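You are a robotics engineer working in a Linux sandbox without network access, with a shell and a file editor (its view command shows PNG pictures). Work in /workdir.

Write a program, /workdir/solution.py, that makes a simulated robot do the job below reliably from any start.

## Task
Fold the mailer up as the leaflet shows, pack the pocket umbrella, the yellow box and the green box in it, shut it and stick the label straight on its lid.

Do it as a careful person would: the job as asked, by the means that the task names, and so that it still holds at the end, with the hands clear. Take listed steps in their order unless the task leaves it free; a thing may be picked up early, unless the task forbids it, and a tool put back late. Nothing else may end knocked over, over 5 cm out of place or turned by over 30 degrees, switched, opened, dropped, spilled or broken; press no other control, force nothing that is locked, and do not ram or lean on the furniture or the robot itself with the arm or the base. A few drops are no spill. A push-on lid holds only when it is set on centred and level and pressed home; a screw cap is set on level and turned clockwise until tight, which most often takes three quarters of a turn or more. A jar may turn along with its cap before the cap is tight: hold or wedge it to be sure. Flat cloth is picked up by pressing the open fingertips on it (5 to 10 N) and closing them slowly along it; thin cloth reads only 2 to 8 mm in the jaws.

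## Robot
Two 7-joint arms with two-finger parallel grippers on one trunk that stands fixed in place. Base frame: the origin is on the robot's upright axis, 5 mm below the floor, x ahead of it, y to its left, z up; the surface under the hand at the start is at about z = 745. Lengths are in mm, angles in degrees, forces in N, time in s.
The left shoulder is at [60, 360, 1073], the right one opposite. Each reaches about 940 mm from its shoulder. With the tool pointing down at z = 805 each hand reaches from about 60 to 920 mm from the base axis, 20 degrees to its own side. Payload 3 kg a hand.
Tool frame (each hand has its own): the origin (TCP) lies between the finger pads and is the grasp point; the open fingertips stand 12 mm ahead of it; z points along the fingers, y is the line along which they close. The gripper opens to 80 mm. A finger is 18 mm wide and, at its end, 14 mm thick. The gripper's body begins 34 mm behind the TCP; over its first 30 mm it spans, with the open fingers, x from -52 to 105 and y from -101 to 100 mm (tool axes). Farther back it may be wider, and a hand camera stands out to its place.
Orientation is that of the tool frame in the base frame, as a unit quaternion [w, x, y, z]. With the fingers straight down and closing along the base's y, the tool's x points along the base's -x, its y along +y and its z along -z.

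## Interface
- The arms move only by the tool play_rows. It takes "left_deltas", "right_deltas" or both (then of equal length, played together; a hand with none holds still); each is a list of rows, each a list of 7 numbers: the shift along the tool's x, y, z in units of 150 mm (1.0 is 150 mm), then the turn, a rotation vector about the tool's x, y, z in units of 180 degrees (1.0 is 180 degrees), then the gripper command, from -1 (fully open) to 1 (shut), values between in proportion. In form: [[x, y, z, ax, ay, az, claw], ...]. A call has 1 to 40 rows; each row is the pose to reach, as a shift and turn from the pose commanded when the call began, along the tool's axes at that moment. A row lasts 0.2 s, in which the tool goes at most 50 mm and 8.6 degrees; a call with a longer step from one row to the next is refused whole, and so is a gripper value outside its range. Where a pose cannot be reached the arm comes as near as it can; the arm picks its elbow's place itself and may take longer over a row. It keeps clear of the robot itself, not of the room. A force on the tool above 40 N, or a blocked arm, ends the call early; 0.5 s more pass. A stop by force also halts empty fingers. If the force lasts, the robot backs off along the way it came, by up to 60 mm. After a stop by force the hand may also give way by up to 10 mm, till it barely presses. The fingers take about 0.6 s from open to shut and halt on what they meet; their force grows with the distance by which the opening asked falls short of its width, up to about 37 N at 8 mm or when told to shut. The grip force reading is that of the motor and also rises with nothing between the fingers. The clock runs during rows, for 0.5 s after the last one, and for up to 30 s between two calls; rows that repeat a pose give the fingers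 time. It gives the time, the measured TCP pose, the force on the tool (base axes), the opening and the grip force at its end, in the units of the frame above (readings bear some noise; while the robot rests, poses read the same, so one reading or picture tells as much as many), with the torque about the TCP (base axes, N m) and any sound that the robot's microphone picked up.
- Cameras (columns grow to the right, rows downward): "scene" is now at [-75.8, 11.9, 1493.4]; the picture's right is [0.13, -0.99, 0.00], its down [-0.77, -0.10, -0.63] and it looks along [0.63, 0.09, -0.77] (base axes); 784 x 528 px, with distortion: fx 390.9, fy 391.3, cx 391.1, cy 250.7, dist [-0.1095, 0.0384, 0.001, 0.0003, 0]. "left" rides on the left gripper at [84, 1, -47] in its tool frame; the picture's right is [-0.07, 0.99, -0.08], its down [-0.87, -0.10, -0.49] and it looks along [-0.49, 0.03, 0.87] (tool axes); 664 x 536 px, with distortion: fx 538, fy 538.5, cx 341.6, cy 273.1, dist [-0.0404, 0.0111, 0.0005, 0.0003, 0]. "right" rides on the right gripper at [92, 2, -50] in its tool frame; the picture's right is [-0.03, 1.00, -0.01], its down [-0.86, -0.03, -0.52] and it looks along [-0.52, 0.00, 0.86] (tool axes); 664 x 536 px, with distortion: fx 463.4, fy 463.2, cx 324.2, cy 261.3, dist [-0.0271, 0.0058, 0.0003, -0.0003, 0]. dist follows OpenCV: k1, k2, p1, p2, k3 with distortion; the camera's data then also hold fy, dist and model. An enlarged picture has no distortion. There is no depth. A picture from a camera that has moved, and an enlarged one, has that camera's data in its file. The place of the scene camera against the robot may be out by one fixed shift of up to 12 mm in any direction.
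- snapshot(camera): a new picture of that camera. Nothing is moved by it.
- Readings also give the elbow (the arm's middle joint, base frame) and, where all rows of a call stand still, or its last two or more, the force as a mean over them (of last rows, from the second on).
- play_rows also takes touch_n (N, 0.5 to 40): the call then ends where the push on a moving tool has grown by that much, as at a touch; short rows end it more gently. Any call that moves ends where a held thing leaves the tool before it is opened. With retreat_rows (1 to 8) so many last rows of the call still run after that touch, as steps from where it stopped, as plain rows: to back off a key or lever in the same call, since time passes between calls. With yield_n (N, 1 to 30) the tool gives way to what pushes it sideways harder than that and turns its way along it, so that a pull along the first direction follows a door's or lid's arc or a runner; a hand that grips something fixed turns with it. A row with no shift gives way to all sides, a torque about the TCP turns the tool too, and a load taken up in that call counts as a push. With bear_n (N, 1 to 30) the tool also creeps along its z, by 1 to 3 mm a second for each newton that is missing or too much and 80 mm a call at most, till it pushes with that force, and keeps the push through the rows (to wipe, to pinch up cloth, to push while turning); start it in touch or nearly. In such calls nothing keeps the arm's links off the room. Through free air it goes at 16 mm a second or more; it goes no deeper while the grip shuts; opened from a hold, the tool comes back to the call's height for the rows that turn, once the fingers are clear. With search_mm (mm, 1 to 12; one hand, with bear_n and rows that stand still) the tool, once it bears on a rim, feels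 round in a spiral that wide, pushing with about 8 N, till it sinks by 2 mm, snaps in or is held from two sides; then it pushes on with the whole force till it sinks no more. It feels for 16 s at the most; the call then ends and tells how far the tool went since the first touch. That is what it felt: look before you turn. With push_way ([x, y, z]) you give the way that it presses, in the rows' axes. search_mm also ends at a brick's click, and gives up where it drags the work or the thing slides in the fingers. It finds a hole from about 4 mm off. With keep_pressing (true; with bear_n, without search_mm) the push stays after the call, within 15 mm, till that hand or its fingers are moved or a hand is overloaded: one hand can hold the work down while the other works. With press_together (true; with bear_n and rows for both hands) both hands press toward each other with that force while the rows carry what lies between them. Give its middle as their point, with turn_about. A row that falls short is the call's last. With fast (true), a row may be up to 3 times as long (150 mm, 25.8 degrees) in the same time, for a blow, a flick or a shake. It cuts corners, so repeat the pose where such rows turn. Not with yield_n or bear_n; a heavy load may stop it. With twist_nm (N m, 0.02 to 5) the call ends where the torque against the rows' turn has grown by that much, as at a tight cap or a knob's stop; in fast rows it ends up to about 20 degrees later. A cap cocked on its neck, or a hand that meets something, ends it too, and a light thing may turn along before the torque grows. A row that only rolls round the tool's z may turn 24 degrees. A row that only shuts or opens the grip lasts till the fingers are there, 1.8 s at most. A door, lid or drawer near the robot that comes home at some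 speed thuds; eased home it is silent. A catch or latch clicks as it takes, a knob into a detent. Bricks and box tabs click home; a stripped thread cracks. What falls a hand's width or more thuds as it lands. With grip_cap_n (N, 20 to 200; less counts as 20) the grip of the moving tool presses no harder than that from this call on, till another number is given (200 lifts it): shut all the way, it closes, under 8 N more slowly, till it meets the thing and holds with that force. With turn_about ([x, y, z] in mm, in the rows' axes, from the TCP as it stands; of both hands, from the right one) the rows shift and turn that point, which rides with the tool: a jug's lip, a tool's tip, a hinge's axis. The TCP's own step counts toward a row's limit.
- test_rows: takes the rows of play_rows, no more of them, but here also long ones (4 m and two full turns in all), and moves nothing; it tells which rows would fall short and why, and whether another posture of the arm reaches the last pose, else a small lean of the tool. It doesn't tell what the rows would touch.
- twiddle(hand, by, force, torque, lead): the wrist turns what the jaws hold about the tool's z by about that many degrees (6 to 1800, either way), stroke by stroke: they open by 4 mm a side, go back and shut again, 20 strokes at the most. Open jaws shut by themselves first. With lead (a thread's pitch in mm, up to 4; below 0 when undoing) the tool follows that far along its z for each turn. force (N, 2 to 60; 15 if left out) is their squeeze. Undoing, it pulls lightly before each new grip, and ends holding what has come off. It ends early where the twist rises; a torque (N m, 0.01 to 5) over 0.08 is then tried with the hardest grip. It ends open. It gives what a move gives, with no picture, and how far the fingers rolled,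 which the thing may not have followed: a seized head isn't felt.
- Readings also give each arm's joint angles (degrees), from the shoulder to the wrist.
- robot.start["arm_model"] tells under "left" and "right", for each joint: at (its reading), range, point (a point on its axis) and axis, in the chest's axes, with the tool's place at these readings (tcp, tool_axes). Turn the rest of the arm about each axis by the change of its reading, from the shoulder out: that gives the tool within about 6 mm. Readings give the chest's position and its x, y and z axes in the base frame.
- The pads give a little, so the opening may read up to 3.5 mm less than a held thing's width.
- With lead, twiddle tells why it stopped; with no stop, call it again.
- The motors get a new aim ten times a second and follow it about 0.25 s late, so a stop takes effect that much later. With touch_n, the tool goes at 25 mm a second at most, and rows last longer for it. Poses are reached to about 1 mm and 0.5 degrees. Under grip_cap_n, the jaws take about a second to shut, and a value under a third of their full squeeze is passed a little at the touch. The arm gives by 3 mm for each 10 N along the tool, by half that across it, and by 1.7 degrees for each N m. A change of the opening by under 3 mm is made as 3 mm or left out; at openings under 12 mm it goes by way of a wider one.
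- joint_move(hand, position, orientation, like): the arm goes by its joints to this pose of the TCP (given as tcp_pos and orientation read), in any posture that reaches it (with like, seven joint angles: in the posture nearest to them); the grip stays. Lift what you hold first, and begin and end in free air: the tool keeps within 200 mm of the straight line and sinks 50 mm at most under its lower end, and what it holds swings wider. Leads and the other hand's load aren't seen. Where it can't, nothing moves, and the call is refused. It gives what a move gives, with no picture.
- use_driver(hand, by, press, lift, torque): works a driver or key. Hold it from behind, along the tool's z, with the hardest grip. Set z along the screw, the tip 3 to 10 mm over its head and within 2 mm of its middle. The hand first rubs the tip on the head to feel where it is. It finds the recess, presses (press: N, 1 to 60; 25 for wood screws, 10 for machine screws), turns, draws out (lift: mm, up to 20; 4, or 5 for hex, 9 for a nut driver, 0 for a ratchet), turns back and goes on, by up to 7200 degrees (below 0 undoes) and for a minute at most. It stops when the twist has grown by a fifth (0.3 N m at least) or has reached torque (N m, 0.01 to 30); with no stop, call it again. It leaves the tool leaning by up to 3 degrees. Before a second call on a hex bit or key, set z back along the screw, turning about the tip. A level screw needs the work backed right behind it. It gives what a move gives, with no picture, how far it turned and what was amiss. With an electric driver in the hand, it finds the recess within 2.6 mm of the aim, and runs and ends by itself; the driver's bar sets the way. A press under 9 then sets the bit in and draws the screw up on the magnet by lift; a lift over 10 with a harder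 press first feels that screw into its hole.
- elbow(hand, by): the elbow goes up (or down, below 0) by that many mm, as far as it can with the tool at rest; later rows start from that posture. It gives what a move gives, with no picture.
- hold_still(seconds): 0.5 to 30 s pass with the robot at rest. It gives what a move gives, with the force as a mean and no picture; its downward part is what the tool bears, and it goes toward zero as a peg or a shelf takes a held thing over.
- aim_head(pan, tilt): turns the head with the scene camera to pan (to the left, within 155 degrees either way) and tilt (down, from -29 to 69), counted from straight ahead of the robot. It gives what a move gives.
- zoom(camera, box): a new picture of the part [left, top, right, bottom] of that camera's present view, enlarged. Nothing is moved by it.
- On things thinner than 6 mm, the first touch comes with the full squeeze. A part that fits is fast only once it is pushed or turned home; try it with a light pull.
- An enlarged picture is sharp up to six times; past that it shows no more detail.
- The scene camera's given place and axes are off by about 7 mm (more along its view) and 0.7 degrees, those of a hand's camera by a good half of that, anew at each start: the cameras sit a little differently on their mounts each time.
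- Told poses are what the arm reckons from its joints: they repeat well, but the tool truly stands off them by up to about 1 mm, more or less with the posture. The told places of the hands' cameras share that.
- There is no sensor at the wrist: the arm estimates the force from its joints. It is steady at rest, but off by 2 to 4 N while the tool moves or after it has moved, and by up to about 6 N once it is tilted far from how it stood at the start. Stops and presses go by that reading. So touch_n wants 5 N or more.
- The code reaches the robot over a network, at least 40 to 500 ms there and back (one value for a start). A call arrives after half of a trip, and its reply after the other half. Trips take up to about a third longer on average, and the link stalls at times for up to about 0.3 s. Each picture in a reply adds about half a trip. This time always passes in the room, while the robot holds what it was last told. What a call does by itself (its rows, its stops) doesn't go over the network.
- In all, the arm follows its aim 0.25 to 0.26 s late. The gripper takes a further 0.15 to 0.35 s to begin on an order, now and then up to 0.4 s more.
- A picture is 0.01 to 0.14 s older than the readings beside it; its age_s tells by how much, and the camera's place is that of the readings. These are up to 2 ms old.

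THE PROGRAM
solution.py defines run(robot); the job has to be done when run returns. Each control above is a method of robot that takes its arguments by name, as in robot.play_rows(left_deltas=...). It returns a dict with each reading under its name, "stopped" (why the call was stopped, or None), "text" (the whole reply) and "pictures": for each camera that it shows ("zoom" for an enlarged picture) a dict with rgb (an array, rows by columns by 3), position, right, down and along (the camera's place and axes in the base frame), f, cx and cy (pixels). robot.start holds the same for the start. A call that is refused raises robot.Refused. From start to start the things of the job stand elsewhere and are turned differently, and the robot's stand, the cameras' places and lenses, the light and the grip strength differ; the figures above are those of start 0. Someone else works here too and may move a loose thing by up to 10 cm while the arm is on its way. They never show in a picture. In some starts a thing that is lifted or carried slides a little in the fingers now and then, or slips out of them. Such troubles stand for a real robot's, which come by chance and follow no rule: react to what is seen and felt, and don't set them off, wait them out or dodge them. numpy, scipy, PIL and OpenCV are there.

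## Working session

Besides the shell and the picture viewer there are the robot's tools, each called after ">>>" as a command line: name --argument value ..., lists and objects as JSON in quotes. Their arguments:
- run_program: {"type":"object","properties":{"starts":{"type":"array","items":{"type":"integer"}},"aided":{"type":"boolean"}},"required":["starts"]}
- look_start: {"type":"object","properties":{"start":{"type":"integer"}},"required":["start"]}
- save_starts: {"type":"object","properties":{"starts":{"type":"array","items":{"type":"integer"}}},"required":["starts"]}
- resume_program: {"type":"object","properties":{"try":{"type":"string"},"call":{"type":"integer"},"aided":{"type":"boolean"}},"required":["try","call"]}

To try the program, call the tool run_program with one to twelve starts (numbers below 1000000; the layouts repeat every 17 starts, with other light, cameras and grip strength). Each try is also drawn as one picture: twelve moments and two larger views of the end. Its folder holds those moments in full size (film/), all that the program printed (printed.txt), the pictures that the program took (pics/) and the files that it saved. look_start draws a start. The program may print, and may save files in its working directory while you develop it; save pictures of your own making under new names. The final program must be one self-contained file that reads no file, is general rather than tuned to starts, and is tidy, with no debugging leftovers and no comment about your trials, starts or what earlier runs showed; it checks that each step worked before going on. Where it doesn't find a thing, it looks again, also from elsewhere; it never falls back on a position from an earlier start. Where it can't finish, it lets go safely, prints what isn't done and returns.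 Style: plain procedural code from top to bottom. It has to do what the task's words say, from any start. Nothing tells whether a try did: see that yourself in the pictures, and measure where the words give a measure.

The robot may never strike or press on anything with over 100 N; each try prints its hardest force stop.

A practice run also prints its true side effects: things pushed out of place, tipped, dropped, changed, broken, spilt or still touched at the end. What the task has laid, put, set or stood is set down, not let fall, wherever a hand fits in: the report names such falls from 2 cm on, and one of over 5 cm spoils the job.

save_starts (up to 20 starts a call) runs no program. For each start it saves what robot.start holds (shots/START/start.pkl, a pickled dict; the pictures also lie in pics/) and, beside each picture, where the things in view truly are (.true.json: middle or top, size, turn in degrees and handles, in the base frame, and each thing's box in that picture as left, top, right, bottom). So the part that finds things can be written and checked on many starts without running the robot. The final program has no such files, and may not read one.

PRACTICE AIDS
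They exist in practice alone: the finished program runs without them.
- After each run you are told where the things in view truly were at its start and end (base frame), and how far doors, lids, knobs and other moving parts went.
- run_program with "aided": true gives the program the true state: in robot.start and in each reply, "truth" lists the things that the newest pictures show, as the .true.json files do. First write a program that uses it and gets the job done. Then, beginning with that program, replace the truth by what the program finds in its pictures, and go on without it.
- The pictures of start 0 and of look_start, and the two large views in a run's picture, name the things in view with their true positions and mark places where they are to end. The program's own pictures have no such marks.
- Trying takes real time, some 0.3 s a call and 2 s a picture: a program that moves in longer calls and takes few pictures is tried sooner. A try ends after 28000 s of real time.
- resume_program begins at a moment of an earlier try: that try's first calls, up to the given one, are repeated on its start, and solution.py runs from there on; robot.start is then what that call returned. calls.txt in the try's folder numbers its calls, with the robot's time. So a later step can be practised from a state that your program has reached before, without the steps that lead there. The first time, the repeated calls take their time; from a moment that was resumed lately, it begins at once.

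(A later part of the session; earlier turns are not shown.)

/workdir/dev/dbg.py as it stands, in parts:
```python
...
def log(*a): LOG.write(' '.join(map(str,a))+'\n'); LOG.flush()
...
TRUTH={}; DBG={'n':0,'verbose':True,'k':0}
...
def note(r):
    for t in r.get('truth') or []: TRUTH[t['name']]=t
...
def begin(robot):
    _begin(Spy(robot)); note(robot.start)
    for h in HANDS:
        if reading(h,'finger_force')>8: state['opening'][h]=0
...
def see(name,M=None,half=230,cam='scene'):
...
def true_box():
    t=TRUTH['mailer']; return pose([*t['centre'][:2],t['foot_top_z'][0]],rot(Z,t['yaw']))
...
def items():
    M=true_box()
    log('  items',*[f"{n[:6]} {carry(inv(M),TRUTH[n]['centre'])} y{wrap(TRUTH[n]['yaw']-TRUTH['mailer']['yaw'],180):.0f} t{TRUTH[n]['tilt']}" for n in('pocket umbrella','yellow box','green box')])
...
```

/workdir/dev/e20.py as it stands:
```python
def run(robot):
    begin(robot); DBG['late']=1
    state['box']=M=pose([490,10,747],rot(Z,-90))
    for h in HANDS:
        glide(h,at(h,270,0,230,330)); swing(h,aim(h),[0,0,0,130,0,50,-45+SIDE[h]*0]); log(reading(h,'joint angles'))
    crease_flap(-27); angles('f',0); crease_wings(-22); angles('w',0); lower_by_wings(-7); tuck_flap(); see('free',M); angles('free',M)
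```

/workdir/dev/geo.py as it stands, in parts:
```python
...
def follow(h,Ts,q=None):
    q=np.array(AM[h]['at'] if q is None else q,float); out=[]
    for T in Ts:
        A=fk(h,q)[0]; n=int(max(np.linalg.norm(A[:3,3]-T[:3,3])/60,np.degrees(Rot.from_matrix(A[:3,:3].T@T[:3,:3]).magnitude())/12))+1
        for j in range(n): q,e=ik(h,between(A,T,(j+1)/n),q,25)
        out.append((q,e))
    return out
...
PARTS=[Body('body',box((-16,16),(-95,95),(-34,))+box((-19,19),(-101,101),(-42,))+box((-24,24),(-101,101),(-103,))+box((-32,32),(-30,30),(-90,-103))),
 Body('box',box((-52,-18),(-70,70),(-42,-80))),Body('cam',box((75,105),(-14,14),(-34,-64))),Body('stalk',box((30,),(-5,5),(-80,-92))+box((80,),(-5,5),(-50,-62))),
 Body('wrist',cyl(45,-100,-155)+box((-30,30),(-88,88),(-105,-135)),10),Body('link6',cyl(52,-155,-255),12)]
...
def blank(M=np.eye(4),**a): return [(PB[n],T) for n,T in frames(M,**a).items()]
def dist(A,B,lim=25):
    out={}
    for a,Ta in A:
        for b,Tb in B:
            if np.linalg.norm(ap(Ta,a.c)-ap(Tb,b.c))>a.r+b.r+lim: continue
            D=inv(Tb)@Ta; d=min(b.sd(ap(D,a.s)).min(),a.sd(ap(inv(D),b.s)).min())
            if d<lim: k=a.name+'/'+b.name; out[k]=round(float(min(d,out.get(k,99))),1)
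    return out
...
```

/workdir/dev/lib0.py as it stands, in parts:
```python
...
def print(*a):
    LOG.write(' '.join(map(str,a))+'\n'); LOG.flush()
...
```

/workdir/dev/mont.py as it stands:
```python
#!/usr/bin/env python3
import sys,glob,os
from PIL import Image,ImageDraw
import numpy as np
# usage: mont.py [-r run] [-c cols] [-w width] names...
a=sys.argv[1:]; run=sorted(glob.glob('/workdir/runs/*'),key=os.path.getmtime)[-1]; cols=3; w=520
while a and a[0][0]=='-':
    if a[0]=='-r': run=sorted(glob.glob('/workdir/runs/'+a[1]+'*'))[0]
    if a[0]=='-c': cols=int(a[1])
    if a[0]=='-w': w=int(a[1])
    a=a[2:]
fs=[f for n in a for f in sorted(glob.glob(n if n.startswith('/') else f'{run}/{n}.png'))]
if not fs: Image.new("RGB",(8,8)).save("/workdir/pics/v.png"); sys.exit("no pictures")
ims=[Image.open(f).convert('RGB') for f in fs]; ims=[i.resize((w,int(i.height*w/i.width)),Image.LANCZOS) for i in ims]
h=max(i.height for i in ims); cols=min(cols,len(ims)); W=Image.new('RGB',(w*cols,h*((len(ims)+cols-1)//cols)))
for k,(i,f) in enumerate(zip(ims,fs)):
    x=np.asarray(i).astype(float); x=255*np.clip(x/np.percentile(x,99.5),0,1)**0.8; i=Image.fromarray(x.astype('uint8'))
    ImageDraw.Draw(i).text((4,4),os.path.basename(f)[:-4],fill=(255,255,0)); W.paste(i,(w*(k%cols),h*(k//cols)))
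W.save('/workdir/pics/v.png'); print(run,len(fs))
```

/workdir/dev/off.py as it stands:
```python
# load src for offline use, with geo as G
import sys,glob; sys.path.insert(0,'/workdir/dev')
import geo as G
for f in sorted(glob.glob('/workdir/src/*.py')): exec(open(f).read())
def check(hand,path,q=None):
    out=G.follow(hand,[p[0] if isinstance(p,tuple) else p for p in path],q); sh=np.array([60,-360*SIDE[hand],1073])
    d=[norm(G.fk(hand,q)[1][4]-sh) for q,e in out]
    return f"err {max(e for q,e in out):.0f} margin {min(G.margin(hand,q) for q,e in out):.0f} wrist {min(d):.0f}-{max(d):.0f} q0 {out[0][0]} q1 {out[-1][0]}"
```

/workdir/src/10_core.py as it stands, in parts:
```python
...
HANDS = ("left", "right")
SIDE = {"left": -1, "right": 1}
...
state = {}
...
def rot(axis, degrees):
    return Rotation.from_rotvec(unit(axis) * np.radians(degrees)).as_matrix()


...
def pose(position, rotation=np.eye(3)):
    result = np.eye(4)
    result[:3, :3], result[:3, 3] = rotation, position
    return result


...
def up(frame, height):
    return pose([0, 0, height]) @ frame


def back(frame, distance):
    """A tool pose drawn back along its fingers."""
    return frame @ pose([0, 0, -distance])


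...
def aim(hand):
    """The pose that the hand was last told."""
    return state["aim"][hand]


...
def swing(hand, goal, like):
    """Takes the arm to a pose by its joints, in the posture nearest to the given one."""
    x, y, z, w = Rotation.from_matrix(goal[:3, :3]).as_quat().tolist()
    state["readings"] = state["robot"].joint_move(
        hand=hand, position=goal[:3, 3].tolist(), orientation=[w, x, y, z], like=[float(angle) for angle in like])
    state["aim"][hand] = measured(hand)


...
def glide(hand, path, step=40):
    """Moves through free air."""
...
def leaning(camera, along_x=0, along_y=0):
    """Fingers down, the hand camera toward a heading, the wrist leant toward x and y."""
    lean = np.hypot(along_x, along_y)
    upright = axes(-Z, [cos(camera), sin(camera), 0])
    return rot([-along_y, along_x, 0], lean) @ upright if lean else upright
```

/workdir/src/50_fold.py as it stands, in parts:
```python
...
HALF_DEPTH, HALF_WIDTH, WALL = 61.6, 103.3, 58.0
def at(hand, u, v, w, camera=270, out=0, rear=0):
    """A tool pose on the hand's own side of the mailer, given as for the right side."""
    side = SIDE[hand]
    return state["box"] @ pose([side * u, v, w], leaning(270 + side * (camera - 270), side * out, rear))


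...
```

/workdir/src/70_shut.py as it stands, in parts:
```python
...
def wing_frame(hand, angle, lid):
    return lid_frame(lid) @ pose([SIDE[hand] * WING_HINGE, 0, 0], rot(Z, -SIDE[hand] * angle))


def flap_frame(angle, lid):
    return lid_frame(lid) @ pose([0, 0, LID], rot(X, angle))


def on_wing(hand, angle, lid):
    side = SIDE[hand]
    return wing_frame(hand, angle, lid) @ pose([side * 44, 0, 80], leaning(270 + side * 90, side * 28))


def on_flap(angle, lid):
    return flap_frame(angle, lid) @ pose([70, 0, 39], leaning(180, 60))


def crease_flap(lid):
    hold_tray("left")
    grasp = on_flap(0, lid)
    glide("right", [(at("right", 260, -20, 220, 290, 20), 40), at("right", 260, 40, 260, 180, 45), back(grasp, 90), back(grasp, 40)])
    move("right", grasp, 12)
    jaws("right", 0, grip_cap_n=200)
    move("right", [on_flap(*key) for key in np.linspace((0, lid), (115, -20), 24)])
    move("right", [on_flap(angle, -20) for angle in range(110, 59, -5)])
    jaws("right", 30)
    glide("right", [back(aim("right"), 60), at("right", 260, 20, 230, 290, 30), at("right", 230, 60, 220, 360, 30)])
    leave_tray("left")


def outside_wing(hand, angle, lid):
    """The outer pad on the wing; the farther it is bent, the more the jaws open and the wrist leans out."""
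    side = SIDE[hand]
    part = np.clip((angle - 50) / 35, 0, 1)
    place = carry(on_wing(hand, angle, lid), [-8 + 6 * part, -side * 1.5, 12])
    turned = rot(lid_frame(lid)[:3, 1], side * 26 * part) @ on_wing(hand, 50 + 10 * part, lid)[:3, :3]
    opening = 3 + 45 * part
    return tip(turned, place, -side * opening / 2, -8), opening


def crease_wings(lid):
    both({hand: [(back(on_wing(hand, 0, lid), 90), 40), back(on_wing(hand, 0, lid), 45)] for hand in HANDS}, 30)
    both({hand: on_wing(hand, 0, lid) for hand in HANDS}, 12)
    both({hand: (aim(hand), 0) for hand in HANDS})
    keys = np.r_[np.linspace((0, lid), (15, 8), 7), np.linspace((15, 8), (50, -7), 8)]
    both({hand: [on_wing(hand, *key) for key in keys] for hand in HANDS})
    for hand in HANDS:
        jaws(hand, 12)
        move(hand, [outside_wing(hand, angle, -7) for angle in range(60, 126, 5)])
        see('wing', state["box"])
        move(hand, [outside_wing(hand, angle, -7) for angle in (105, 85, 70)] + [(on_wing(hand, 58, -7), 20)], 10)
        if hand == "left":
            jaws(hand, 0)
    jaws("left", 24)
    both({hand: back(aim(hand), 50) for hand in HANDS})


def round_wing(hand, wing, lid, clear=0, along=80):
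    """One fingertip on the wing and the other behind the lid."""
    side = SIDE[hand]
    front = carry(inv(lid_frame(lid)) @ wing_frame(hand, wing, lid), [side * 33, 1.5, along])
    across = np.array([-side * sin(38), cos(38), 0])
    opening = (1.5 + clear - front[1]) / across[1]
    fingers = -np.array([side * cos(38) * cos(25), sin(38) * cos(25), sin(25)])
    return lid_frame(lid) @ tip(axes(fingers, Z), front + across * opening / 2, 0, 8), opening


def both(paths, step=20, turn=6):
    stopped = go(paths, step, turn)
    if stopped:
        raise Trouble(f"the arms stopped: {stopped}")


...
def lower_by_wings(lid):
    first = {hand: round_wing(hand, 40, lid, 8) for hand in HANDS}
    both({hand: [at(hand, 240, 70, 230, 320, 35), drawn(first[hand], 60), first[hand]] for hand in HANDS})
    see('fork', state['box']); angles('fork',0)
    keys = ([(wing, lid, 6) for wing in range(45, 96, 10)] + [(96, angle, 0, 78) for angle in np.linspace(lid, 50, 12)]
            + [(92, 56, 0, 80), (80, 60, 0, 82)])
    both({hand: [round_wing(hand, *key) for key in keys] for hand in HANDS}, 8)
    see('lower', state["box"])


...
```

View /workdir/pics/v.png

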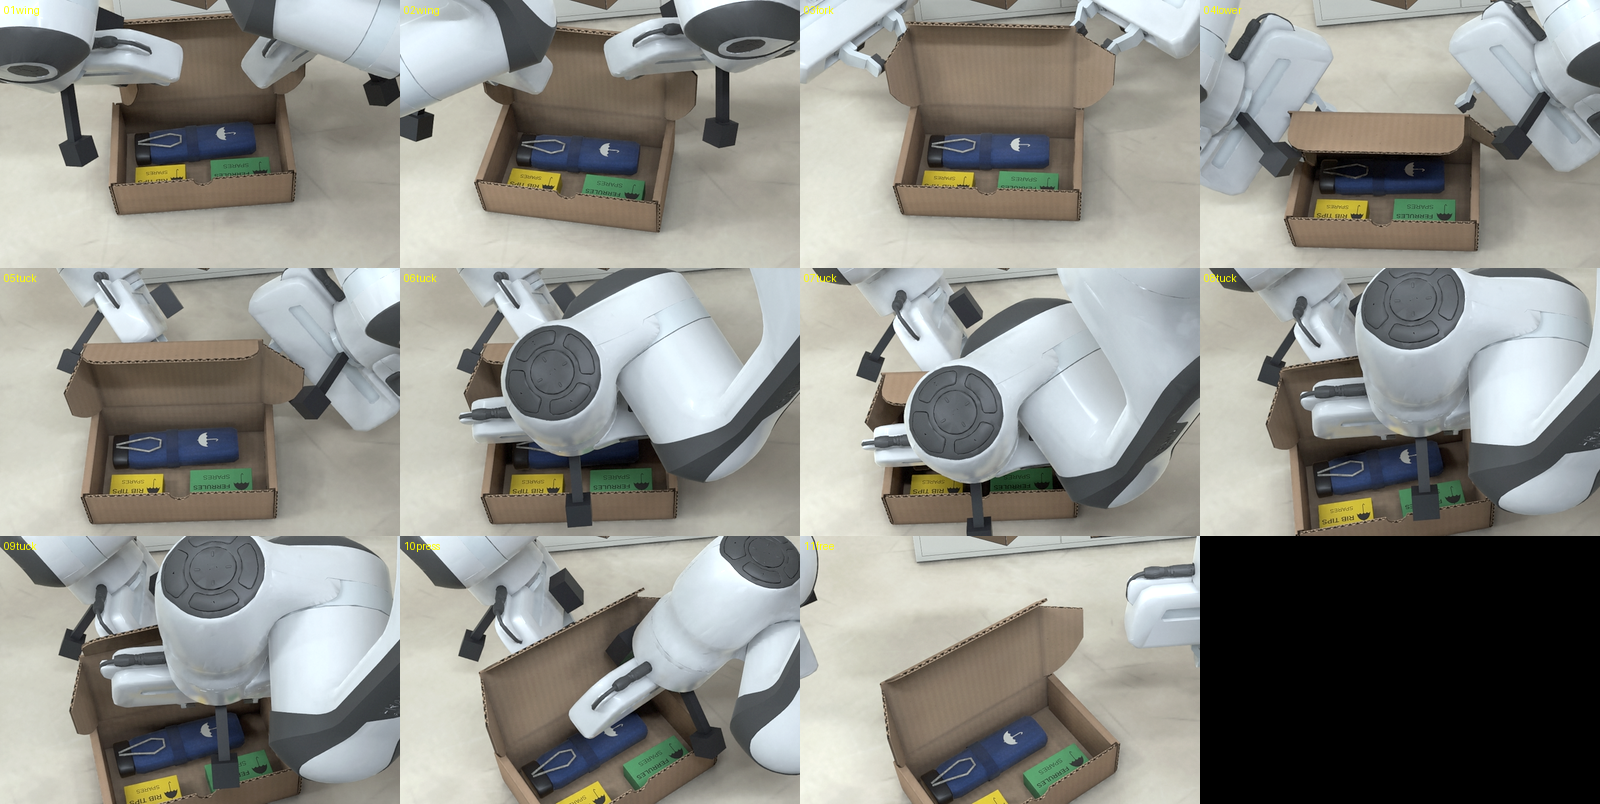

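```bash
cd /workdir
python3 - <<'E'
s=open('/workdir/src/70_shut.py').read()
s=s.replace("(115, -20), 24","(115, lid), 24").replace("on_flap(angle, -20)","on_flap(angle, lid)")
s=s.replace("pose([side * 44, 0, 80], leaning(270 + side * 90, side * 28))","pose([side * 42, 0, 72], leaning(270 + side * 90, side * 50))")
i=s.index('def outside_wing'); j=s.index('def round_wing')
s=s[:i]+'''def crease_wings(lid):
    both({hand: [(back(on_wing(hand, 0, lid), 90), 40), back(on_wing(hand, 0, lid), 45)] for hand in HANDS}, 30)
    both({hand: on_wing(hand, 0, lid) for hand in HANDS}, 12)
    both({hand: (aim(hand), 0) for hand in HANDS})
    keys = [(0, 0, lid), (35, 35, lid), (35, 118, lid), (50, 50, lid), (118, 50, lid), (60, 60, lid + 5)]
    for first, second in zip(keys, keys[1:]):
        both({hand: [on_wing(hand, key[index], key[2]) for key in np.linspace(first, second, 13)[1:]]
              for index, hand in enumerate(HANDS)}, 20, 8)
        if max(second) > 100: see('wing', state["box"])
    both({hand: (aim(hand), 26) for hand in HANDS})
    both({hand: up(back(aim(hand), 35), 20) for hand in HANDS})


'''+s[j:]
s=s.replace("[(96, angle, 0, 78) for angle in np.linspace(lid, 50, 12)]","list(np.linspace((96, lid, 0, 79), (96, 50, 0, 73), 14))").replace("(92, 56, 0, 80), (80, 60, 0, 82)","(92, 56, 0, 78), (80, 60, 0, 82)")
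s=s.replace("    see('lower', state[\"box\"])","    see('lower', state[\"box\"]); assert norm(true_box()[:2,3]-state['box'][:2,3])<30")
open('/workdir/src/70_shut.py','w').write(s)
E
cat > dev/t11.py <<'E'
exec(open('/workdir/dev/off.py').read())
def B(lid,flap,wL=90,wR=90): return G.blank(M,front=90,back=90,fe=90,be=90,out=90,top=90,lid=lid,flap=flap,wingL=wL,wingR=wR,**{'in':90})
for x in(450,490,570):
  state['box']=M=pose([x,10,747],rot(Z,-90))
  out=G.follow('right',[on_wing('right',a,-27) for a in(0,35,50,70,90,118,90,60)]+[up(back(on_wing('right',60,-22),35),20)],[15,0,0,140,0,45,-47])
  print(x,[(int(e),*q[[4,5]].astype(int).tolist()) for q,e in out])
for k in((0,0),(35,90),(35,105),(35,118),(45,70),(50,118),(50,90),(56,80),(60,60)):
  H=G.hand(on_wing('right',k[1],-27),3); Lh=G.hand(on_wing('left',k[0],-27),3); b=B(-27,60,*k)
  print(k,G.dist(H,b,9),G.dist(Lh,H,25))
E
python3 dev/t11.py; sed -i "s/crease_wings(-22)/crease_wings(-27)/; s/lower_by_wings(-7)/lower_by_wings(-25)/" dev/e20.py; dev/mk e20
```

```text
450 [(0, 59, 64), (0, 78, 31), (0, 82, 15), (0, 55, -1), (0, 26, 8), (0, 25, 37), (0, 29, 8), (0, 75, 2), (0, 80, 3)]
490 [(0, 57, 65), (0, 72, 32), (0, 75, 17), (0, 50, 1), (0, 23, 9), (0, 21, 37), (0, 25, 9), (0, 63, 4), (0, 70, 4)]
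570 [(0, 51, 70), (0, 63, 35), (0, 62, 21), (0, 44, 9), (0, 24, 14), (0, 19, 40), (0, 25, 14), (0, 52, 12), (0, 56, 9)]
(0, 0) {'finger/wingR': -0.0} {}
(35, 90) {'finger/wingR': -0.0, 'box/flap': 0.7} {}
(35, 105) {'finger/wingR': -0.0, 'box/flap': -9.9} {}
(35, 118) {'finger/wingR': -0.0, 'body/lid': 4.9, 'body/flap': -6.7, 'box/flap': -12.9} {'box/body': 23.7, 'box/wrist': 22.1}
(45, 70) {'finger/wingR': -0.0, 'box/flap': 5.5} {}
(50, 118) {'finger/wingR': -0.0, 'body/lid': 4.9, 'body/flap': -6.7, 'box/flap': -12.9} {'body/body': 20.1, 'body/wrist': 13.4, 'box/body': 13.5, 'box/wrist': 11.8}
(50, 90) {'finger/wingR': -0.0, 'box/flap': 0.7} {}
(56, 80) {'finger/wingR': -0.0, 'box/flap': 3.3} {}
(60, 60) {'finger/wingR': -0.0, 'box/flap': 8.5} {}
```

```bash
cd /workdir; cat > dev/t11.py <<'E'
exec(open('/workdir/dev/off.py').read())
def B(lid,flap,wL=90,wR=90): return G.blank(M,front=90,back=90,fe=90,be=90,out=90,top=90,lid=lid,flap=flap,wingL=wL,wingR=wR,**{'in':90})
def on_wing(hand,angle,lid):
    side=SIDE[hand]; return wing_frame(hand, angle, lid) @ pose([side * 42, 0, 80], leaning(270 + side * 90, side * 40))
for x in(450,490,570):
  state['box']=M=pose([x,10,747],rot(Z,-90))
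  out=G.follow('right',[on_wing('right',a,-27) for a in(0,35,50,70,90,118,90,60)]+[up(back(on_wing('right',60,-22),35),20)],[15,0,0,140,0,45,-47])
  print(x,[(int(e),*q[[4,5]].astype(int).tolist()) for q,e in out])
for k in((0,0),(35,90),(35,105),(35,118),(35,122),(50,118),(50,90),(56,80),(62,62)):
  H=G.hand(on_wing('right',k[1],-27),3); Lh=G.hand(on_wing('left',k[0],-27),3); b=B(-27,0,*k)
  print(k,G.dist(H,b,9),G.dist(Lh,H,25))
for u,L in((70,60),(50,60),(35,60),(35,50),(25,55)):
  of=lambda a,lid:flap_frame(a, lid) @ pose([u, 0, 42], leaning(180, L))
  print(u,L)
  for x in(450,570):
    state['box']=M=pose([x,10,747],rot(Z,-90))
    out=G.follow('right',[at("right", 260, 40, 260, 180, 45)]+[of(a,-27) for a in(0,60,90,118)],[15,0,0,140,0,45,-47])
    print('  ',x,[(int(e),*q[[4,5,6]].astype(int).tolist()) for q,e in out])
  for a in(0,60,90,105,118):
    H=G.hand(of(a,-27),3); Lh=G.hand(at('left', 76, -HALF_DEPTH, 52, 360, 40),3); b=B(-27,a,62,62)
    print('    ',a,{k:v for k,v in G.dist(H,b,6).items() if k!='finger/flap'},G.dist(Lh,H,25),G.dist(Lh,b,9) if a==0 and u==70 else '')
E
python3 dev/t11.py
```

```text
450 [(0, 49, 62), (0, 56, 34), (0, 52, 22), (0, 23, 13), (0, -9, 20), (0, -17, 42), (0, -9, 20), (0, 41, 16), (0, 36, 15)]
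490 [(0, 46, 64), (0, 52, 36), (0, 48, 25), (0, 25, 16), (0, 0, 22), (0, -8, 43), (0, 0, 22), (0, 38, 19), (0, 34, 17)]
570 [(0, 41, 71), (0, 46, 41), (0, 42, 31), (0, 27, 23), (0, 11, 27), (0, 4, 47), (0, 11, 27), (0, 34, 26), (0, 33, 23)]
(0, 0) {'finger/wingR': -0.0} {}
(35, 90) {'finger/wingR': -0.0} {}
(35, 105) {'finger/wingR': -0.0, 'box/flap': 8.6} {}
(35, 118) {'finger/wingR': -0.0, 'body/lid': -0.5, 'body/flap': -0.8, 'box/flap': -1.5} {'box/body': 13.1, 'box/wrist': 17.2}
(35, 122) {'finger/wingR': -0.0, 'body/lid': -5.9, 'body/flap': -5.8, 'box/lid': 7.0, 'box/flap': -1.4} {'box/body': 16.7, 'box/wrist': 14.5}
(50, 118) {'finger/wingR': -0.0, 'body/lid': -0.5, 'body/flap': -0.8, 'box/flap': -1.5} {'body/wrist': 23.3, 'box/body': 3.1, 'box/wrist': 10.6}
(50, 90) {'finger/wingR': -0.0} {}
(56, 80) {'finger/wingR': -0.0} {}
(62, 62) {'finger/wingR': -0.0} {}
70 60
   450 [(0, 53, 59, 55), (0, 71, 70, 75), (0, 109, 46, -1), (0, 131, 56, -46), (0, 138, 77, -81)]
   570 [(0, 53, 63, 57), (0, 67, 77, 85), (0, 98, 46, 8), (0, 122, 52, -38), (0, 132, 70, -73)]
     0 {} {} {'finger/front': -0.0, 'finger/feL': 1.8, 'finger/outL': 3.2, 'finger/topL': -0.4, 'finger/inL': -0.5, 'body/feL': 8.6, 'body/wingL': 3.5, 'body/outL': 8.3, 'body/topL': 6.8}
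     60 {} {} 
     90 {'body/wingR': 0.9, 'box/wingR': 0.6} {} 
     105 {'body/wingR': -13.6, 'box/wingR': -0.4} {} 
     118 {'finger/wingR': 1.7, 'body/beR': 5.0, 'body/wingR': -20.4, 'body/outR': 3.9, 'body/topR': 2.4, 'body/inR': 4.0, 'box/wingR': 0.4} {} 
50 60
   450 [(0, 53, 59, 55), (0, 72, 68, 76), (0, 111, 44, -1), (0, 134, 55, -47), (0, 141, 76, -81)]
   570 [(0, 53, 63, 57), (0, 67, 75, 86), (0, 99, 44, 8), (0, 124, 51, -39), (0, 134, 68, -74)]
     0 {'body/flap': 4.3} {} 
     60 {'body/flap': 4.3, 'box/wingR': -6.2} {} 
     90 {'body/flap': 4.3, 'body/wingR': 4.7, 'box/wingR': -13.8} {} 
     105 {'body/flap': 4.3, 'body/wingR': -9.3, 'box/wingR': -12.6} {} 
     118 {'body/back': 4.3, 'body/lid': -4.4, 'body/flap': 4.3, 'body/beR': 4.4, 'body/wingR': -22.7, 'body/outR': 3.7, 'body/topR': 2.2, 'body/inR': 3.7, 'box/lid': 4.4, 'box/wingR': -11.5} {} 
35 60
   450 [(0, 53, 59, 55), (0, 72, 67, 77), (0, 112, 43, -1), (0, 136, 54, -47), (0, 143, 75, -81)]
   570 [(0, 53, 63, 57), (0, 67, 74, 87), (0, 100, 43, 8), (0, 125, 49, -39), (0, 135, 67, -74)]
     0 {'body/flap': -3.4, 'box/flap': -0.7} {} 
     60 {'body/flap': -3.4, 'box/flap': -0.7, 'box/wingR': -0.0} {} 
     90 {'body/flap': -3.4, 'box/flap': -0.7, 'box/wingR': -12.8} {} 
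     105 {'body/flap': -3.4, 'body/wingR': -4.9, 'box/lid': 2.3, 'box/flap': -0.7, 'box/wingR': -13.8} {} 
     118 {'body/back': 4.3, 'body/lid': -1.5, 'body/flap': -3.4, 'body/beR': 4.4, 'body/wingR': -17.1, 'body/outR': 3.4, 'body/topR': 2.0, 'body/inR': 3.6, 'box/lid': -4.8, 'box/flap': -0.7, 'box/wingR': -14.7} {} 
35 50
   450 [(0, 53, 59, 55), (0, 61, 66, 84), (0, 115, 29, 0), (0, 150, 45, -54), (0, 157, 74, -85)]
   570 [(0, 53, 63, 57), (0, 57, 76, 93), (0, 98, 30, 12), (0, 138, 40, -46), (0, 150, 66, -79)]
     0 {'body/flap': 1.4, 'box/flap': 3.4} {} 
     60 {'body/flap': 1.4, 'box/flap': 3.4} {} 
     90 {'body/flap': 1.4, 'box/flap': 3.4, 'box/wingR': -3.6} {} 
     105 {'body/flap': 1.4, 'box/flap': 3.4, 'box/wingR': -10.9} {} 
     118 {'body/back': 4.3, 'body/lid': -0.8, 'body/flap': 1.4, 'body/beR': 5.1, 'body/wingR': -3.2, 'body/outR': 3.2, 'body/topR': 1.7, 'body/inR': 3.1, 'box/lid': -0.3, 'box/flap': 3.4, 'box/wingR': -11.0} {} 
25 55
   450 [(0, 53, 59, 55), (0, 67, 66, 81), (0, 115, 35, -1), (0, 144, 49, -51), (0, 151, 74, -84)]
   570 [(0, 53, 63, 57), (0, 62, 74, 90), (0, 100, 35, 10), (0, 132, 44, -42), (0, 143, 66, -77)]
     0 {'body/flap': -3.0, 'box/flap': -7.0} {} 
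     60 {'body/flap': -3.0, 'box/flap': -7.0} {} 
     90 {'body/flap': -3.0, 'box/flap': -7.0, 'box/wingR': -3.5} {} 
     105 {'body/flap': -3.0, 'body/wingR': 5.3, 'box/lid': 3.1, 'box/flap': -7.0, 'box/wingR': -4.8} {} 
     118 {'body/back': 4.3, 'body/lid': -1.5, 'body/flap': -3.0, 'body/beR': 5.0, 'body/wingR': -5.0, 'body/outR': 3.3, 'body/topR': 1.8, 'body/inR': 3.3, 'box/lid': -6.5, 'box/flap': -7.0, 'box/wingR': -6.6} {} 
```

```bash
cd /workdir; sed -i "s/Body('box',box((-52,-18),(-70,70),(-42,-80)))/Body('box',box((-52,-18),(-23,23),(-42,-80)))/" dev/geo.py
cat > dev/t11.py <<'E'
exec(open('/workdir/dev/off.py').read())
def B(lid,flap,wL=90,wR=90): return G.blank(M,front=90,back=90,fe=90,be=90,out=90,top=90,lid=lid,flap=flap,wingL=wL,wingR=wR,**{'in':90})
state['box']=M=pose([490,10,747],rot(Z,-90))
for e,s,L in((42,72,50),(44,70,50),(44,66,52),(44,70,56)):
  ow=lambda hand,angle,lid: wing_frame(hand, angle, lid) @ pose([SIDE[hand] * e, 0, s], leaning(270 + SIDE[hand] * 90, SIDE[hand] * L))
  print(e,s,L,[(a,{k:v for k,v in G.dist(G.hand(ow('right',a,-27),3),B(-27,58,35,a),4).items() if k[0]!='f'}) for a in(90,105,112,118)])
for u,L in((50,60),(45,55),(40,50),(50,50)):
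  of=lambda a,lid:flap_frame(a, lid) @ pose([u, 0, 42], leaning(180, L))
  print(u,L,[(a,{k:v for k,v in G.dist(G.hand(of(a,-27),3),B(-27,a,62,62),3).items() if k!='finger/flap'}) for a in(90,105,112)])
E
python3 dev/t11.py
```

```text
42 72 50 [(90, {'box/flap': 2.6}), (105, {'box/flap': -1.6}), (112, {'body/flap': 2.9, 'box/flap': -3.9}), (118, {'body/flap': -5.0, 'box/flap': -6.3})]
44 70 50 [(90, {}), (105, {'box/flap': 0.4}), (112, {'box/flap': -2.3}), (118, {'body/flap': -3.3, 'box/flap': -4.3})]
44 66 52 [(90, {}), (105, {}), (112, {'box/flap': 2.0}), (118, {'body/flap': 1.6, 'box/flap': -0.0})]
44 70 56 [(90, {}), (105, {}), (112, {'box/flap': 2.6}), (118, {'box/flap': 0.0})]
50 60 [(90, {'box/wingR': -4.6}), (105, {'body/wingR': -9.3, 'box/wingR': -12.6}), (112, {'body/wingR': -16.1, 'box/wingR': -11.8})]
45 55 [(90, {'body/flap': 2.2, 'box/wingR': -4.6}), (105, {'body/flap': 2.2, 'body/wingR': -1.7, 'box/wingR': -12.9}), (112, {'body/flap': 2.2, 'body/wingR': -8.7, 'box/wingR': -16.8})]
40 50 [(90, {'box/wingR': -3.1}), (105, {'box/wingR': -10.2}), (112, {'body/wingR': -0.2, 'box/wingR': -12.3})]
50 50 [(90, {'box/wingR': -1.7}), (105, {'body/wingR': 2.0, 'box/wingR': -12.1}), (112, {'body/wingR': -4.6, 'box/wingR': -13.6})]
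```

```bash
cd /workdir; sed -i 's/pose(\[side \* 42, 0, 72\], leaning(270 + side \* 90, side \* 50))/pose([side * 44, 0, 66], leaning(270 + side * 90, side * 52))/; s/118/117/g' src/70_shut.py; sed -i "s/DBG\['late'\]=1/DBG['late']=1; DBG['q']=1/" dev/e20.py; dev/mk e20
```

```text
(no output)
```

>>> resume_program --try "066_start14" --call 206 --aided true

```text
start 14: the program ran to its end; ended at 538 s after 67 calls; force stops 0; side effects: none; picture: runs/075_start14/film.png
truly, at the start (base frame, mm): mailer middle [429.0, -67.0, 748.0], turned -90.0 degrees; pocket umbrella middle [711.0, 260.0, 760.0], turned 83.0 degrees; mailer inside top [433.0, -67.0, 750.0], turned -90.0 degrees; yellow box middle [376.0, -401.0, 758.0], turned 104.0 degrees; green box middle [483.0, 343.0, 759.0], turned 50.0 degrees; label middle [503.0, -400.0, 822.0], turned -118.0 degrees; mailer right back ear middle [519.0, -194.0, 748.0], turned to 0.0 degrees (shut 90.0, open 0.0); label feeder middle [537.0, -418.0, 784.0], turned -118.0 degrees; mailer right inner wall middle [430.0, -264.0, 748.0], turned to 0.0 degrees (shut 90.0, open 0.0); mailer right wall top middle [430.0, -232.0, 748.0], turned to 0.0 degrees (shut 90.0, open 0.0); mailer right lid wing middle [610.0, -180.0, 748.0], turned to 0.0 degrees (shut 90.0, open 0.0); mailer right outer wall middle [430.0, -200.0, 748.0], turned to 0.0 degrees (shut 90.0, open 0.0); mailer back wall middle [520.0, -67.0, 748.0], turned to -0.0 degrees (shut 90.0, open 0.0); mailer right front ear middle [340.0, -195.0, 748.0], turned to -0.0 degrees (shut 90.0, open 0.0); mailer lid middle [609.0, -66.0, 748.0], turned to -0.0 degrees (shut 90.0, open 0.0); mailer left back ear middle [518.0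, 60.0, 748.0], turned to 0.0 degrees (shut 90.0, open 0.0)
truly, at the end (base frame, mm): mailer middle [472.0, 10.0, 748.0], turned -90.0 degrees; label middle [504.0, -401.0, 822.0], turned -118.0 degrees; mailer left wall top middle [472.0, 111.0, 806.0], turned to 89.9 degrees (shut 90.0, open 0.0); mailer right wall top middle [473.0, -90.0, 806.0], turned to 89.3 degrees (shut 90.0, open 0.0); mailer left outer wall middle [472.0, 114.0, 777.0], turned to 89.5 degrees (shut 90.0, open 0.0); mailer left lid wing middle [473.0, 103.0, 782.0], turned to 88.9 degrees (shut 90.0, open 0.0); mailer left inner wall middle [472.0, 107.0, 778.0], turned to 89.4 degrees (shut 90.0, open 0.0); mailer right front ear middle [438.0, -90.0, 776.0], turned to 89.5 degrees (shut 90.0, open 0.0); mailer left front ear middle [438.0, 110.0, 776.0], turned to 89.5 degrees (shut 90.0, open 0.0); mailer right outer wall middle [473.0, -93.0, 777.0], turned to 89.5 degrees (shut 90.0, open 0.0); mailer right inner wall middle [473.0, -86.0, 778.0], turned to 90.0 degrees (shut 90.0, open 0.0); mailer right lid wing middle [473.0, -82.0, 782.0], turned to 88.9 degrees (shut 90.0, open 0.0); mailer lid middle [473.0, 10.0, 804.0], turned to 91.3 degrees (shut 90.0, open 0.0); label feeder middle [537.0, -419.0, 784.0], turned -118.0 degrees; mailer front wall middle [411.0, 10.0, 777.0], turned to 89.3 degrees (shut 90.0, open 0.0); mailer tuck flap middle [414.0, 10.0, 776.0], turned to 88.2 degrees (shut 90.0, open 0.0)
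truly, parts that move: mailer right back ear turns from 90 (shut) to 0 (open) degrees: 0 at the start, 0 to 89.6 on the way, 89.6 at the end; mailer right inner wall turns from 90 (shut) to 0 (open) degrees: 0 at the start, 0 to 90 on the way, 90 at the end; mailer right wall top turns from 90 (shut) to 0 (open) degrees: 0 at the start, 0 to 89.3 on the way, 89.3 at the end; mailer right lid wing turns from 90 (shut) to 0 (open) degrees: 0 at the start, -0.9 to 117.4 on the way, 88.9 at the end; mailer right outer wall turns from 90 (shut) to 0 (open) degrees: 0 at the start, 0 to 89.5 on the way, 89.5 at the end; mailer back wall turns from 90 (shut) to 0 (open) degrees: -0 at the start, -0 to 91.3 on the way, 90.9 at the end; mailer right front ear turns from 90 (shut) to 0 (open) degrees: -0 at the start, -0 to 89.5 on the way, 89.5 at the end; mailer lid turns from 90 (shut) to 0 (open) degrees: -0 at the start, -27.5 to 91.4 on the way, 91.3 at the end
```

```bash
cd /workdir; dev/lg | tail -n +19; python3 dev/mont.py -c 4 -w 400 '[0-9]*'
```

```text
#21 ang f flap=58.7 [([487.0, 9.0, 748.0], -90.0, 0)]
 #22 both l e[1.4 0.3] F[ 2 -1  0] g38.9[  12   29  -10  112   61   76 -110] r e[0.7 0.5] F[-2 -2  0] g39.8[   7   29   -1  112   59   73 -108]  
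 #23 both l e[1.3 0.3] F[ 2 -1  0] g38.9[  14   30   -7  114   64   72 -111] r e[0.3 0.4] F[-3 -3  0] g39.8[   9   31    0  113   62   68 -109]  
 #24 both l e[1.2 0.4] F[ 2  0 -1] g2.8[  14   30   -7  113   64   72 -111] r e[1.3 0.6] F[-4 -3  2] g2.8[   9   31    0  113   62   69 -109]  
 #25 both l e[0.9 0.4] F[ 2 -1 -1] g2.8[ 24  16  -6 132  80  37 -95] r e[1.3 0.4] F[-1 -1  3] g2.8[ 18  16   2 131  79  34 -93]  
 #26 both l e[1.1 0.7] F[ 1  1 -1] g2.8[ 24  16  -6 132  80  37 -95] r e[2.2 0.3] F[ 0 -3  2] g2.8[105  52 -68 124  30  36  43]  
#28 pic 01wing wL=34.7 lid=-26.3 wR=117.4 flap=56.9 [([488.0, 9.0, 748.0], -90.0, 0)]
 #29 both l e[1.1 0.3] F[1 1 1] g2.8[ 30  14  -3 134  84  21 -84] r e[3.6 0.5] F[-1 -1  6] g2.8[ 21  14   7 133  84  16 -82]  
 #30 both l e[2.6 0.4] F[2 2 2] g2.8[106  52 -70 126  33  35  39] r e[3.5 0.6] F[-1  0  4] g2.8[ 21  14   7 133  84  16 -83]  
#31 pic 02wing wL=117.2 lid=-26.5 wR=49.9 flap=56.9 [([488.0, 9.0, 748.0], -90.0, 0)]
 #32 both l e[3.3 0.3] F[1 2 6] g2.8[-23  21  45 148  -1 -15  -8] r e[3.6 0.1] F[ 0 -2  6] g2.8[ 25  15   9 131 105   3 -95]  
 #33 both l e[3.3 0.3] F[ 2 -1 -2] g25.8[-23  21  45 148  -1 -15  -8] r e[3.8 0.1] F[ 0 -1 -2] g25.8[ 26  15   9 131 105   3 -95]  
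 #34 both l e[0.9 0.3] F[ 1 -2 -1] g25.8[-49  15  69 152  -8  -9  -1] r e[1.  0.2] F[-2 -2 -1] g25.8[ 24   6  10 140  86   4 -75]  
#37 ang w wL=60.0 lid=-21.7 wR=59.9 flap=56.9 [([488.0, 8.0, 748.0], -90.0, 0)]
 #38 both l e[1.2 0.4] F[ 2 -1 -3] g37.8[-28  65  45  86  23  91  71] r e[0.5 0.4] F[-2 -5 -1] g37.8[  9  53  -3  82  58 109  54]  
#39 pic 03fork wL=60.0 lid=-21.7 wR=59.9 flap=56.9 [([488.0, 8.0, 748.0], -90.0, 0)]
#42 ang fork wL=60.0 lid=-21.7 wR=59.9 flap=56.9 [([488.0, 8.0, 748.0], -90.0, 0)]
 #43 both l e[1.5 0.4] F[ 2 -2  1] g41.5[-51  50  69 149  21  -3   7] r e[0.7 0.4] F[ 0 -1  0] g42.2[ 24  16   2 139  97  36 -36]  
#44 pic 04lower wL=87.7 wR=87.7 [([469.0, 9.0, 748.0], -90.0, 0)]
 #45 tuck_flap l e[1.  0.2] F[ 1  0 -2] g80.0[-36  65  65 105 -16  63 -47]  
 #46 tuck_flap l e[1.4 0.1] F[ 2 -1  0] g72.0[-33  68  63 106 -15  61 -45]  
#47 pic 05tuck b=91.3 wL=87.3 lid=44.8 wR=87.3 [([464.0, 9.0, 748.0], -91.0, 0)]
 #48 tuck_flap r e[0.7 0.4] F[-1 -1 -2] g50.2[ -1   8  54 140 -66  32 109]  
 #49 tuck_flap r e[1.6 0.5] F[-4 -1 -2] g50.2[ 31  19  15 133 -78  26 118]  
#50 pic 06tuck b=91.3 wL=87.7 lid=49.2 flap=124.1 [([473.0, 9.0, 748.0], -90.0, 0)]
 #51 both l e[2.3 0.3] F[ 4 -2  3] g69.1[-37  62  63 118 -23  44 -47] r e[1.5 0.5] F[-2  0 -2] g50.2[ 72  23 -24 134 -69  14 118]  
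#52 pic 07tuck b=91.3 wL=88.3 lid=69.5 wR=88.3 flap=116.1 [([473.0, 10.0, 748.0], -90.0, 0)]
 #53 tuck_flap r e[1.5 0.4] F[ 1 -1 -3] g50.2[ 66   7 -21 146 -42  16  86]  
#54 pic 08tuck b=91.3 wL=88.4 lid=70.3 flap=102.3 [([472.0, 10.0, 748.0], -90.0, 0)]
 #55 tuck_flap l e[2.2 0.5] F[1 0 4] g66.5[-37  58  61 125 -30  31 -46]  
#56 pic 09tuck b=91.3 wL=88.7 lid=83.4 flap=95.6 [([472.0, 10.0, 748.0], -90.0, 0)]
 #57 tuck_flap r e[1.2 0.4] F[-2 -1 -1] g20.2[ -2  24  30 145 -51  -9  36]  
 #58 tuck_flap r e[9.3 0.3] F[-2 -3  5] g20.2[ 11  25  17 144 -47 -14  34] stopped in row 7 (right hand): the force on the tool changed by as much as was a 
#59 pic 10press wL=88.9 lid=91.4 wR=88.9 flap=88.2 [([472.0, 10.0, 748.0], -90.0, 0)]
 #60 tuck_flap r e[2.1 0.5] F[ 1  0 -3] g20.2[-92  21 106 156 -36  35  46]  
 #62 tuck_flap r e[0.8 0.5] F[ 0 -1 -3] g20.2[-92  21 107 156 -35  36  47]  
 #63 tuck_flap l e[0.6 0.2] F[ 1  1 -2] g66.2[-76  15  89 148 -27  34 -24]  
#64 pic 11free wL=88.9 [([472.0, 10.0, 748.0], -90.0, 0)]
#67 ang free wL=88.9 lid=91.3 wR=88.9 flap=88.2 [([472.0, 10.0, 748.0], -90.0, 0)]
/workdir/runs/075_start14 11
```

View /workdir/pics/v.png

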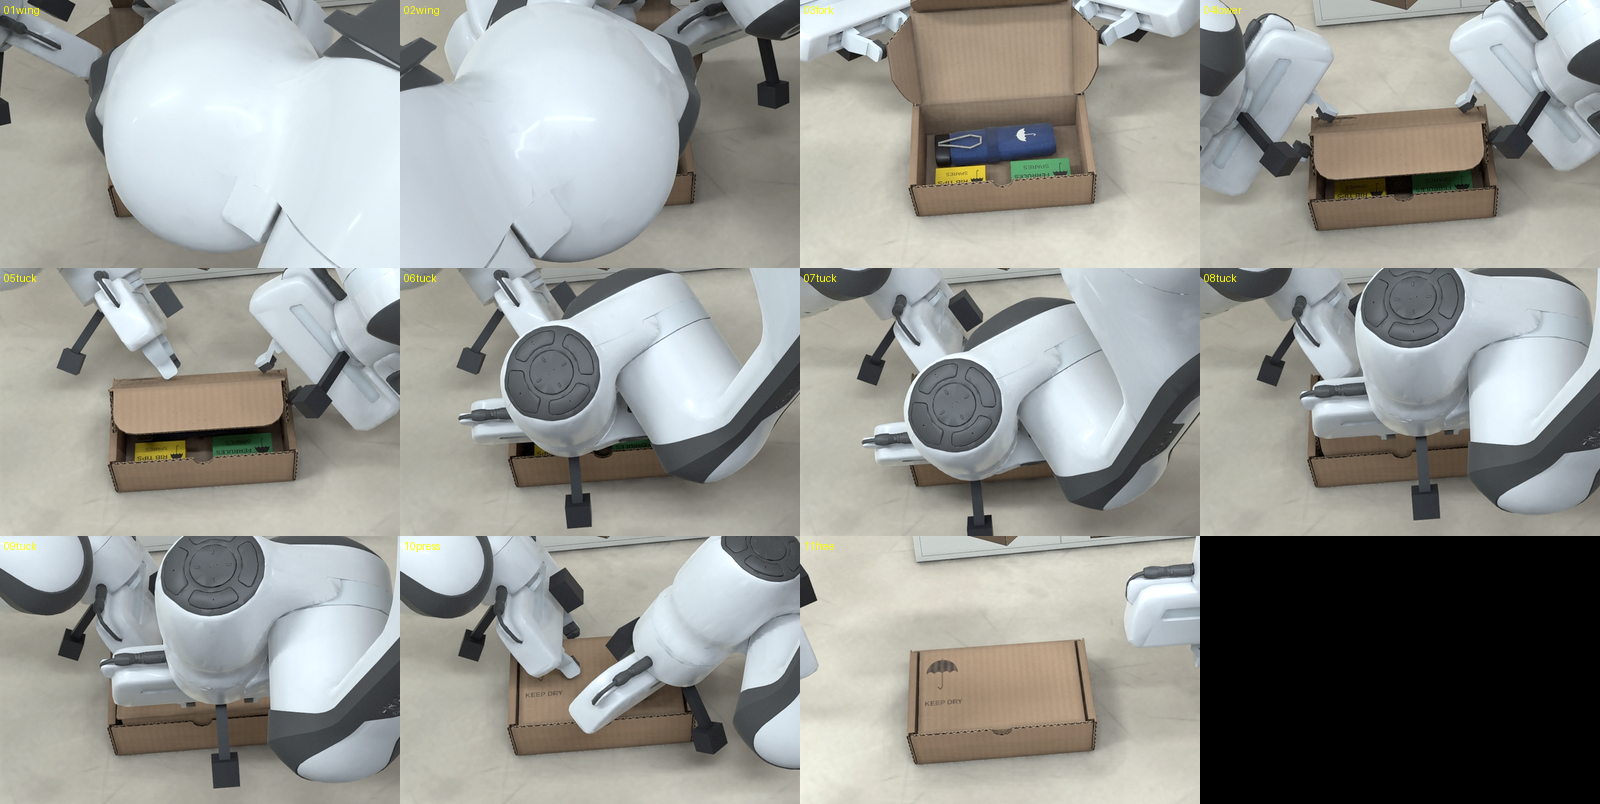

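```bash
cd /workdir
cat > dev/e22.py <<'E'
def run(robot):
    begin(robot); DBG['late']=1; DBG['q']=1
    state['box']=M=pose([472,10,747],rot(Z,-90))
    for h in HANDS:
        glide(h,at(h,300,-60,250,330)); swing(h,aim(h),[0,0,0,130,0,50,-45])
    see('leaf',pose([760,-20,790]),200)
    log(TRUTH.get('label'),TRUTH.get('label feeder'))
    F=pose([520,-410,747]); 
    glide('right',(pose([480,-390,930],leaning(152)),80)); see('fe',cam='right')
    glide('right',pose([440,-370,860],leaning(152,-25,15))); see('fe',cam='right')
    glide('right',pose([520,-430,900],leaning(242,-5,-10))); see('fe',cam='right')
    log(TRUTH.get('label'),TRUTH.get('label feeder'))
    glide('right',pose([400,-250,1000],leaning(242))); see('fe',F,120)
    note(robot.snapshot(camera='scene')); log([ (k,v) for k,v in TRUTH.items() if 'goal' in str(v)])
E
dev/mk e22
```

```text
(no output)
```

>>> resume_program --try "075_start14" --call 273 --aided true

```text
start 14: the program ran to its end; ended at 570 s after 16 calls; force stops 0; side effects: none; picture: runs/076_start14/film.png
truly, at the start (base frame, mm): mailer middle [429.0, -67.0, 748.0], turned -90.0 degrees; pocket umbrella middle [711.0, 260.0, 760.0], turned 83.0 degrees; mailer inside top [433.0, -67.0, 750.0], turned -90.0 degrees; yellow box middle [376.0, -401.0, 758.0], turned 104.0 degrees; green box middle [483.0, 343.0, 759.0], turned 50.0 degrees; label middle [503.0, -400.0, 822.0], turned -118.0 degrees; mailer right back ear middle [519.0, -194.0, 748.0], turned to 0.0 degrees (shut 90.0, open 0.0); label feeder middle [537.0, -418.0, 784.0], turned -118.0 degrees; mailer right inner wall middle [430.0, -264.0, 748.0], turned to 0.0 degrees (shut 90.0, open 0.0); mailer right wall top middle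 [430.0, -232.0, 748.0], turned to 0.0 degrees (shut 90.0, open 0.0); mailer right lid wing middle [610.0, -180.0, 748.0], turned to 0.0 degrees (shut 90.0, open 0.0); mailer right outer wall middle [430.0, -200.0, 748.0], turned to 0.0 degrees (shut 90.0, open 0.0); mailer back wall middle [520.0, -67.0, 748.0], turned to -0.0 degrees (shut 90.0, open 0.0); mailer right front ear middle [340.0, -195.0, 748.0], turned to -0.0 degrees (shut 90.0, open 0.0); mailer lid middle [609.0, -66.0, 748.0], turned to -0.0 degrees (shut 90.0, open 0.0); mailer left back ear middle [518.0, 60.0, 748.0], turned to 0.0 degrees (shut 90.0, open 0.0)
truly, at the end (base frame, mm): mailer middle [472.0, 10.0, 748.0], turned -90.0 degrees; label middle [504.0, -401.0, 822.0], turned -118.0 degrees; mailer right wall top middle [473.0, -90.0, 806.0], turned to 89.3 degrees (shut 90.0, open 0.0); mailer left wall top middle [472.0, 111.0, 806.0], turned to 89.9 degrees (shut 90.0, open 0.0); mailer right outer wall middle [473.0, -93.0, 777.0], turned to 89.5 degrees (shut 90.0, open 0.0); mailer right lid wing middle [473.0, -82.0, 782.0], turned to 88.9 degrees (shut 90.0, open 0.0); mailer right inner wall middle [473.0, -86.0, 778.0], turned to 90.0 degrees (shut 90.0, open 0.0); mailer left front ear middle [438.0, 110.0, 776.0], turned to 89.5 degrees (shut 90.0, open 0.0); mailer left outer wall middle [472.0, 114.0, 777.0], turned to 89.5 degrees (shut 90.0, open 0.0); mailer left inner wall middle [472.0, 107.0, 778.0], turned to 89.4 degrees (shut 90.0, open 0.0); label feeder middle [537.0, -419.0, 784.0], turned -118.0 degrees; mailer lid middle [473.0, 10.0, 804.0], turned to 91.3 degrees (shut 90.0, open 0.0); mailer front wall middle [411.0, 10.0, 777.0], turned to 89.3 degrees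 (shut 90.0, open 0.0); mailer tuck flap middle [414.0, 10.0, 776.0], turned to 88.2 degrees (shut 90.0, open 0.0); mailer back wall middle [533.0, 10.0, 777.0], turned to 90.9 degrees (shut 90.0, open 0.0)
truly, parts that move: mailer right back ear turns from 90 (shut) to 0 (open) degrees: 0 at the start, 0 to 0 on the way, 0 at the end; mailer right inner wall turns from 90 (shut) to 0 (open) degrees: 0 at the start, 0 to 90 on the way, 90 at the end; mailer right wall top turns from 90 (shut) to 0 (open) degrees: 0 at the start, 0 to 89.3 on the way, 89.3 at the end; mailer right lid wing turns from 90 (shut) to 0 (open) degrees: 0 at the start, -0.9 to 117.4 on the way, 88.9 at the end; mailer right outer wall turns from 90 (shut) to 0 (open) degrees: 0 at the start, 0 to 89.5 on the way, 89.5 at the end; mailer back wall turns from 90 (shut) to 0 (open) degrees: -0 at the start, -0 to 91.3 on the way, 90.9 at the end; mailer right front ear turns from 90 (shut) to 0 (open) degrees: -0 at the start, -0 to -0 on the way, -0 at the end; mailer lid turns from 90 (shut) to 0 (open) degrees: -0 at the start, -27.5 to 91.4 on the way, 91.3 at the end
```

```bash
cd /workdir; cat $(ls -dt runs/* | head -1)/log.txt | cut -c1-1200; python3 dev/mont.py -c 3 -w 560 '[0-9]*'
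```

```text
 #2 run l e[0.8 0.5] F[ 1  0 -2] g66.2[-119   45  127  156  -40   61  -20]  
 #4 run r e[0.8 0.6] F[ 1 -1 -2] g20.2[-107   53  120  154  -48   68  -11]  
#7 pic 01leaf lid=91.3 [([472.0, 10.0, 748.0], -90.0, 0)]
{'name': 'label', 'centre': [504.0, -401.0, 822.0], 'size': [60.0, 90.0, 0.0], 'yaw': -118.0, 'tilt': 0, 'foot_top_z': [821.0, 823.0]} {'name': 'label feeder', 'centre': [537.0, -419.0, 784.0], 'size': [120.0, 118.0, 75.0], 'yaw': -118.0, 'tilt': 0, 'foot_top_z': [747.0, 822.0]}
 #8 run r e[0.7 0.3] F[ 0 -1 -2] g80.0[  0  -7  -5 151  -1  36  25]  
#9 pic 02fe lid=91.3 [([472.0, 10.0, 748.0], -90.0, 0)]
 #10 run r e[1.1 0.3] F[ 1  0 -1] g80.0[-77 -41 107 157 110  12 -42]  
#11 pic 03fe lid=91.3 [([472.0, 10.0, 748.0], -90.0, 0)]
 #12 run r e[1.9 0.3] F[ 0  0 -2] g80.0[-104  -37   94  140   64   55 -118]  
#13 pic 04fe lid=91.3 flap=88.2 [([472.0, 10.0, 748.0], -90.0, 0)]
{'name': 'label', 'centre': [504.0, -401.0, 822.0], 'size': [60.0, 90.0, 0.0], 'yaw': -118.0, 'tilt': 0, 'foot_top_z': [821.0, 823.0]} {'name': 'label feeder', 'centre': [537.0, -419.0, 784.0], 'size': [120.0, 118.0, 75.0], 'yaw': -118.0, 'tilt': 0, 'foot_top_z': [747.0, 822.0]}
 #14 run r e[0.8 0.2] F[ 1 -1 -1] g80.0[-49 -63  63 153  55  76 -87]  
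#15 pic 05fe lid=91.3 flap=88.2 [([472.0, 10.0, 748.0], -90.0, 0)]
[]
/workdir/runs/076_start14 5
```

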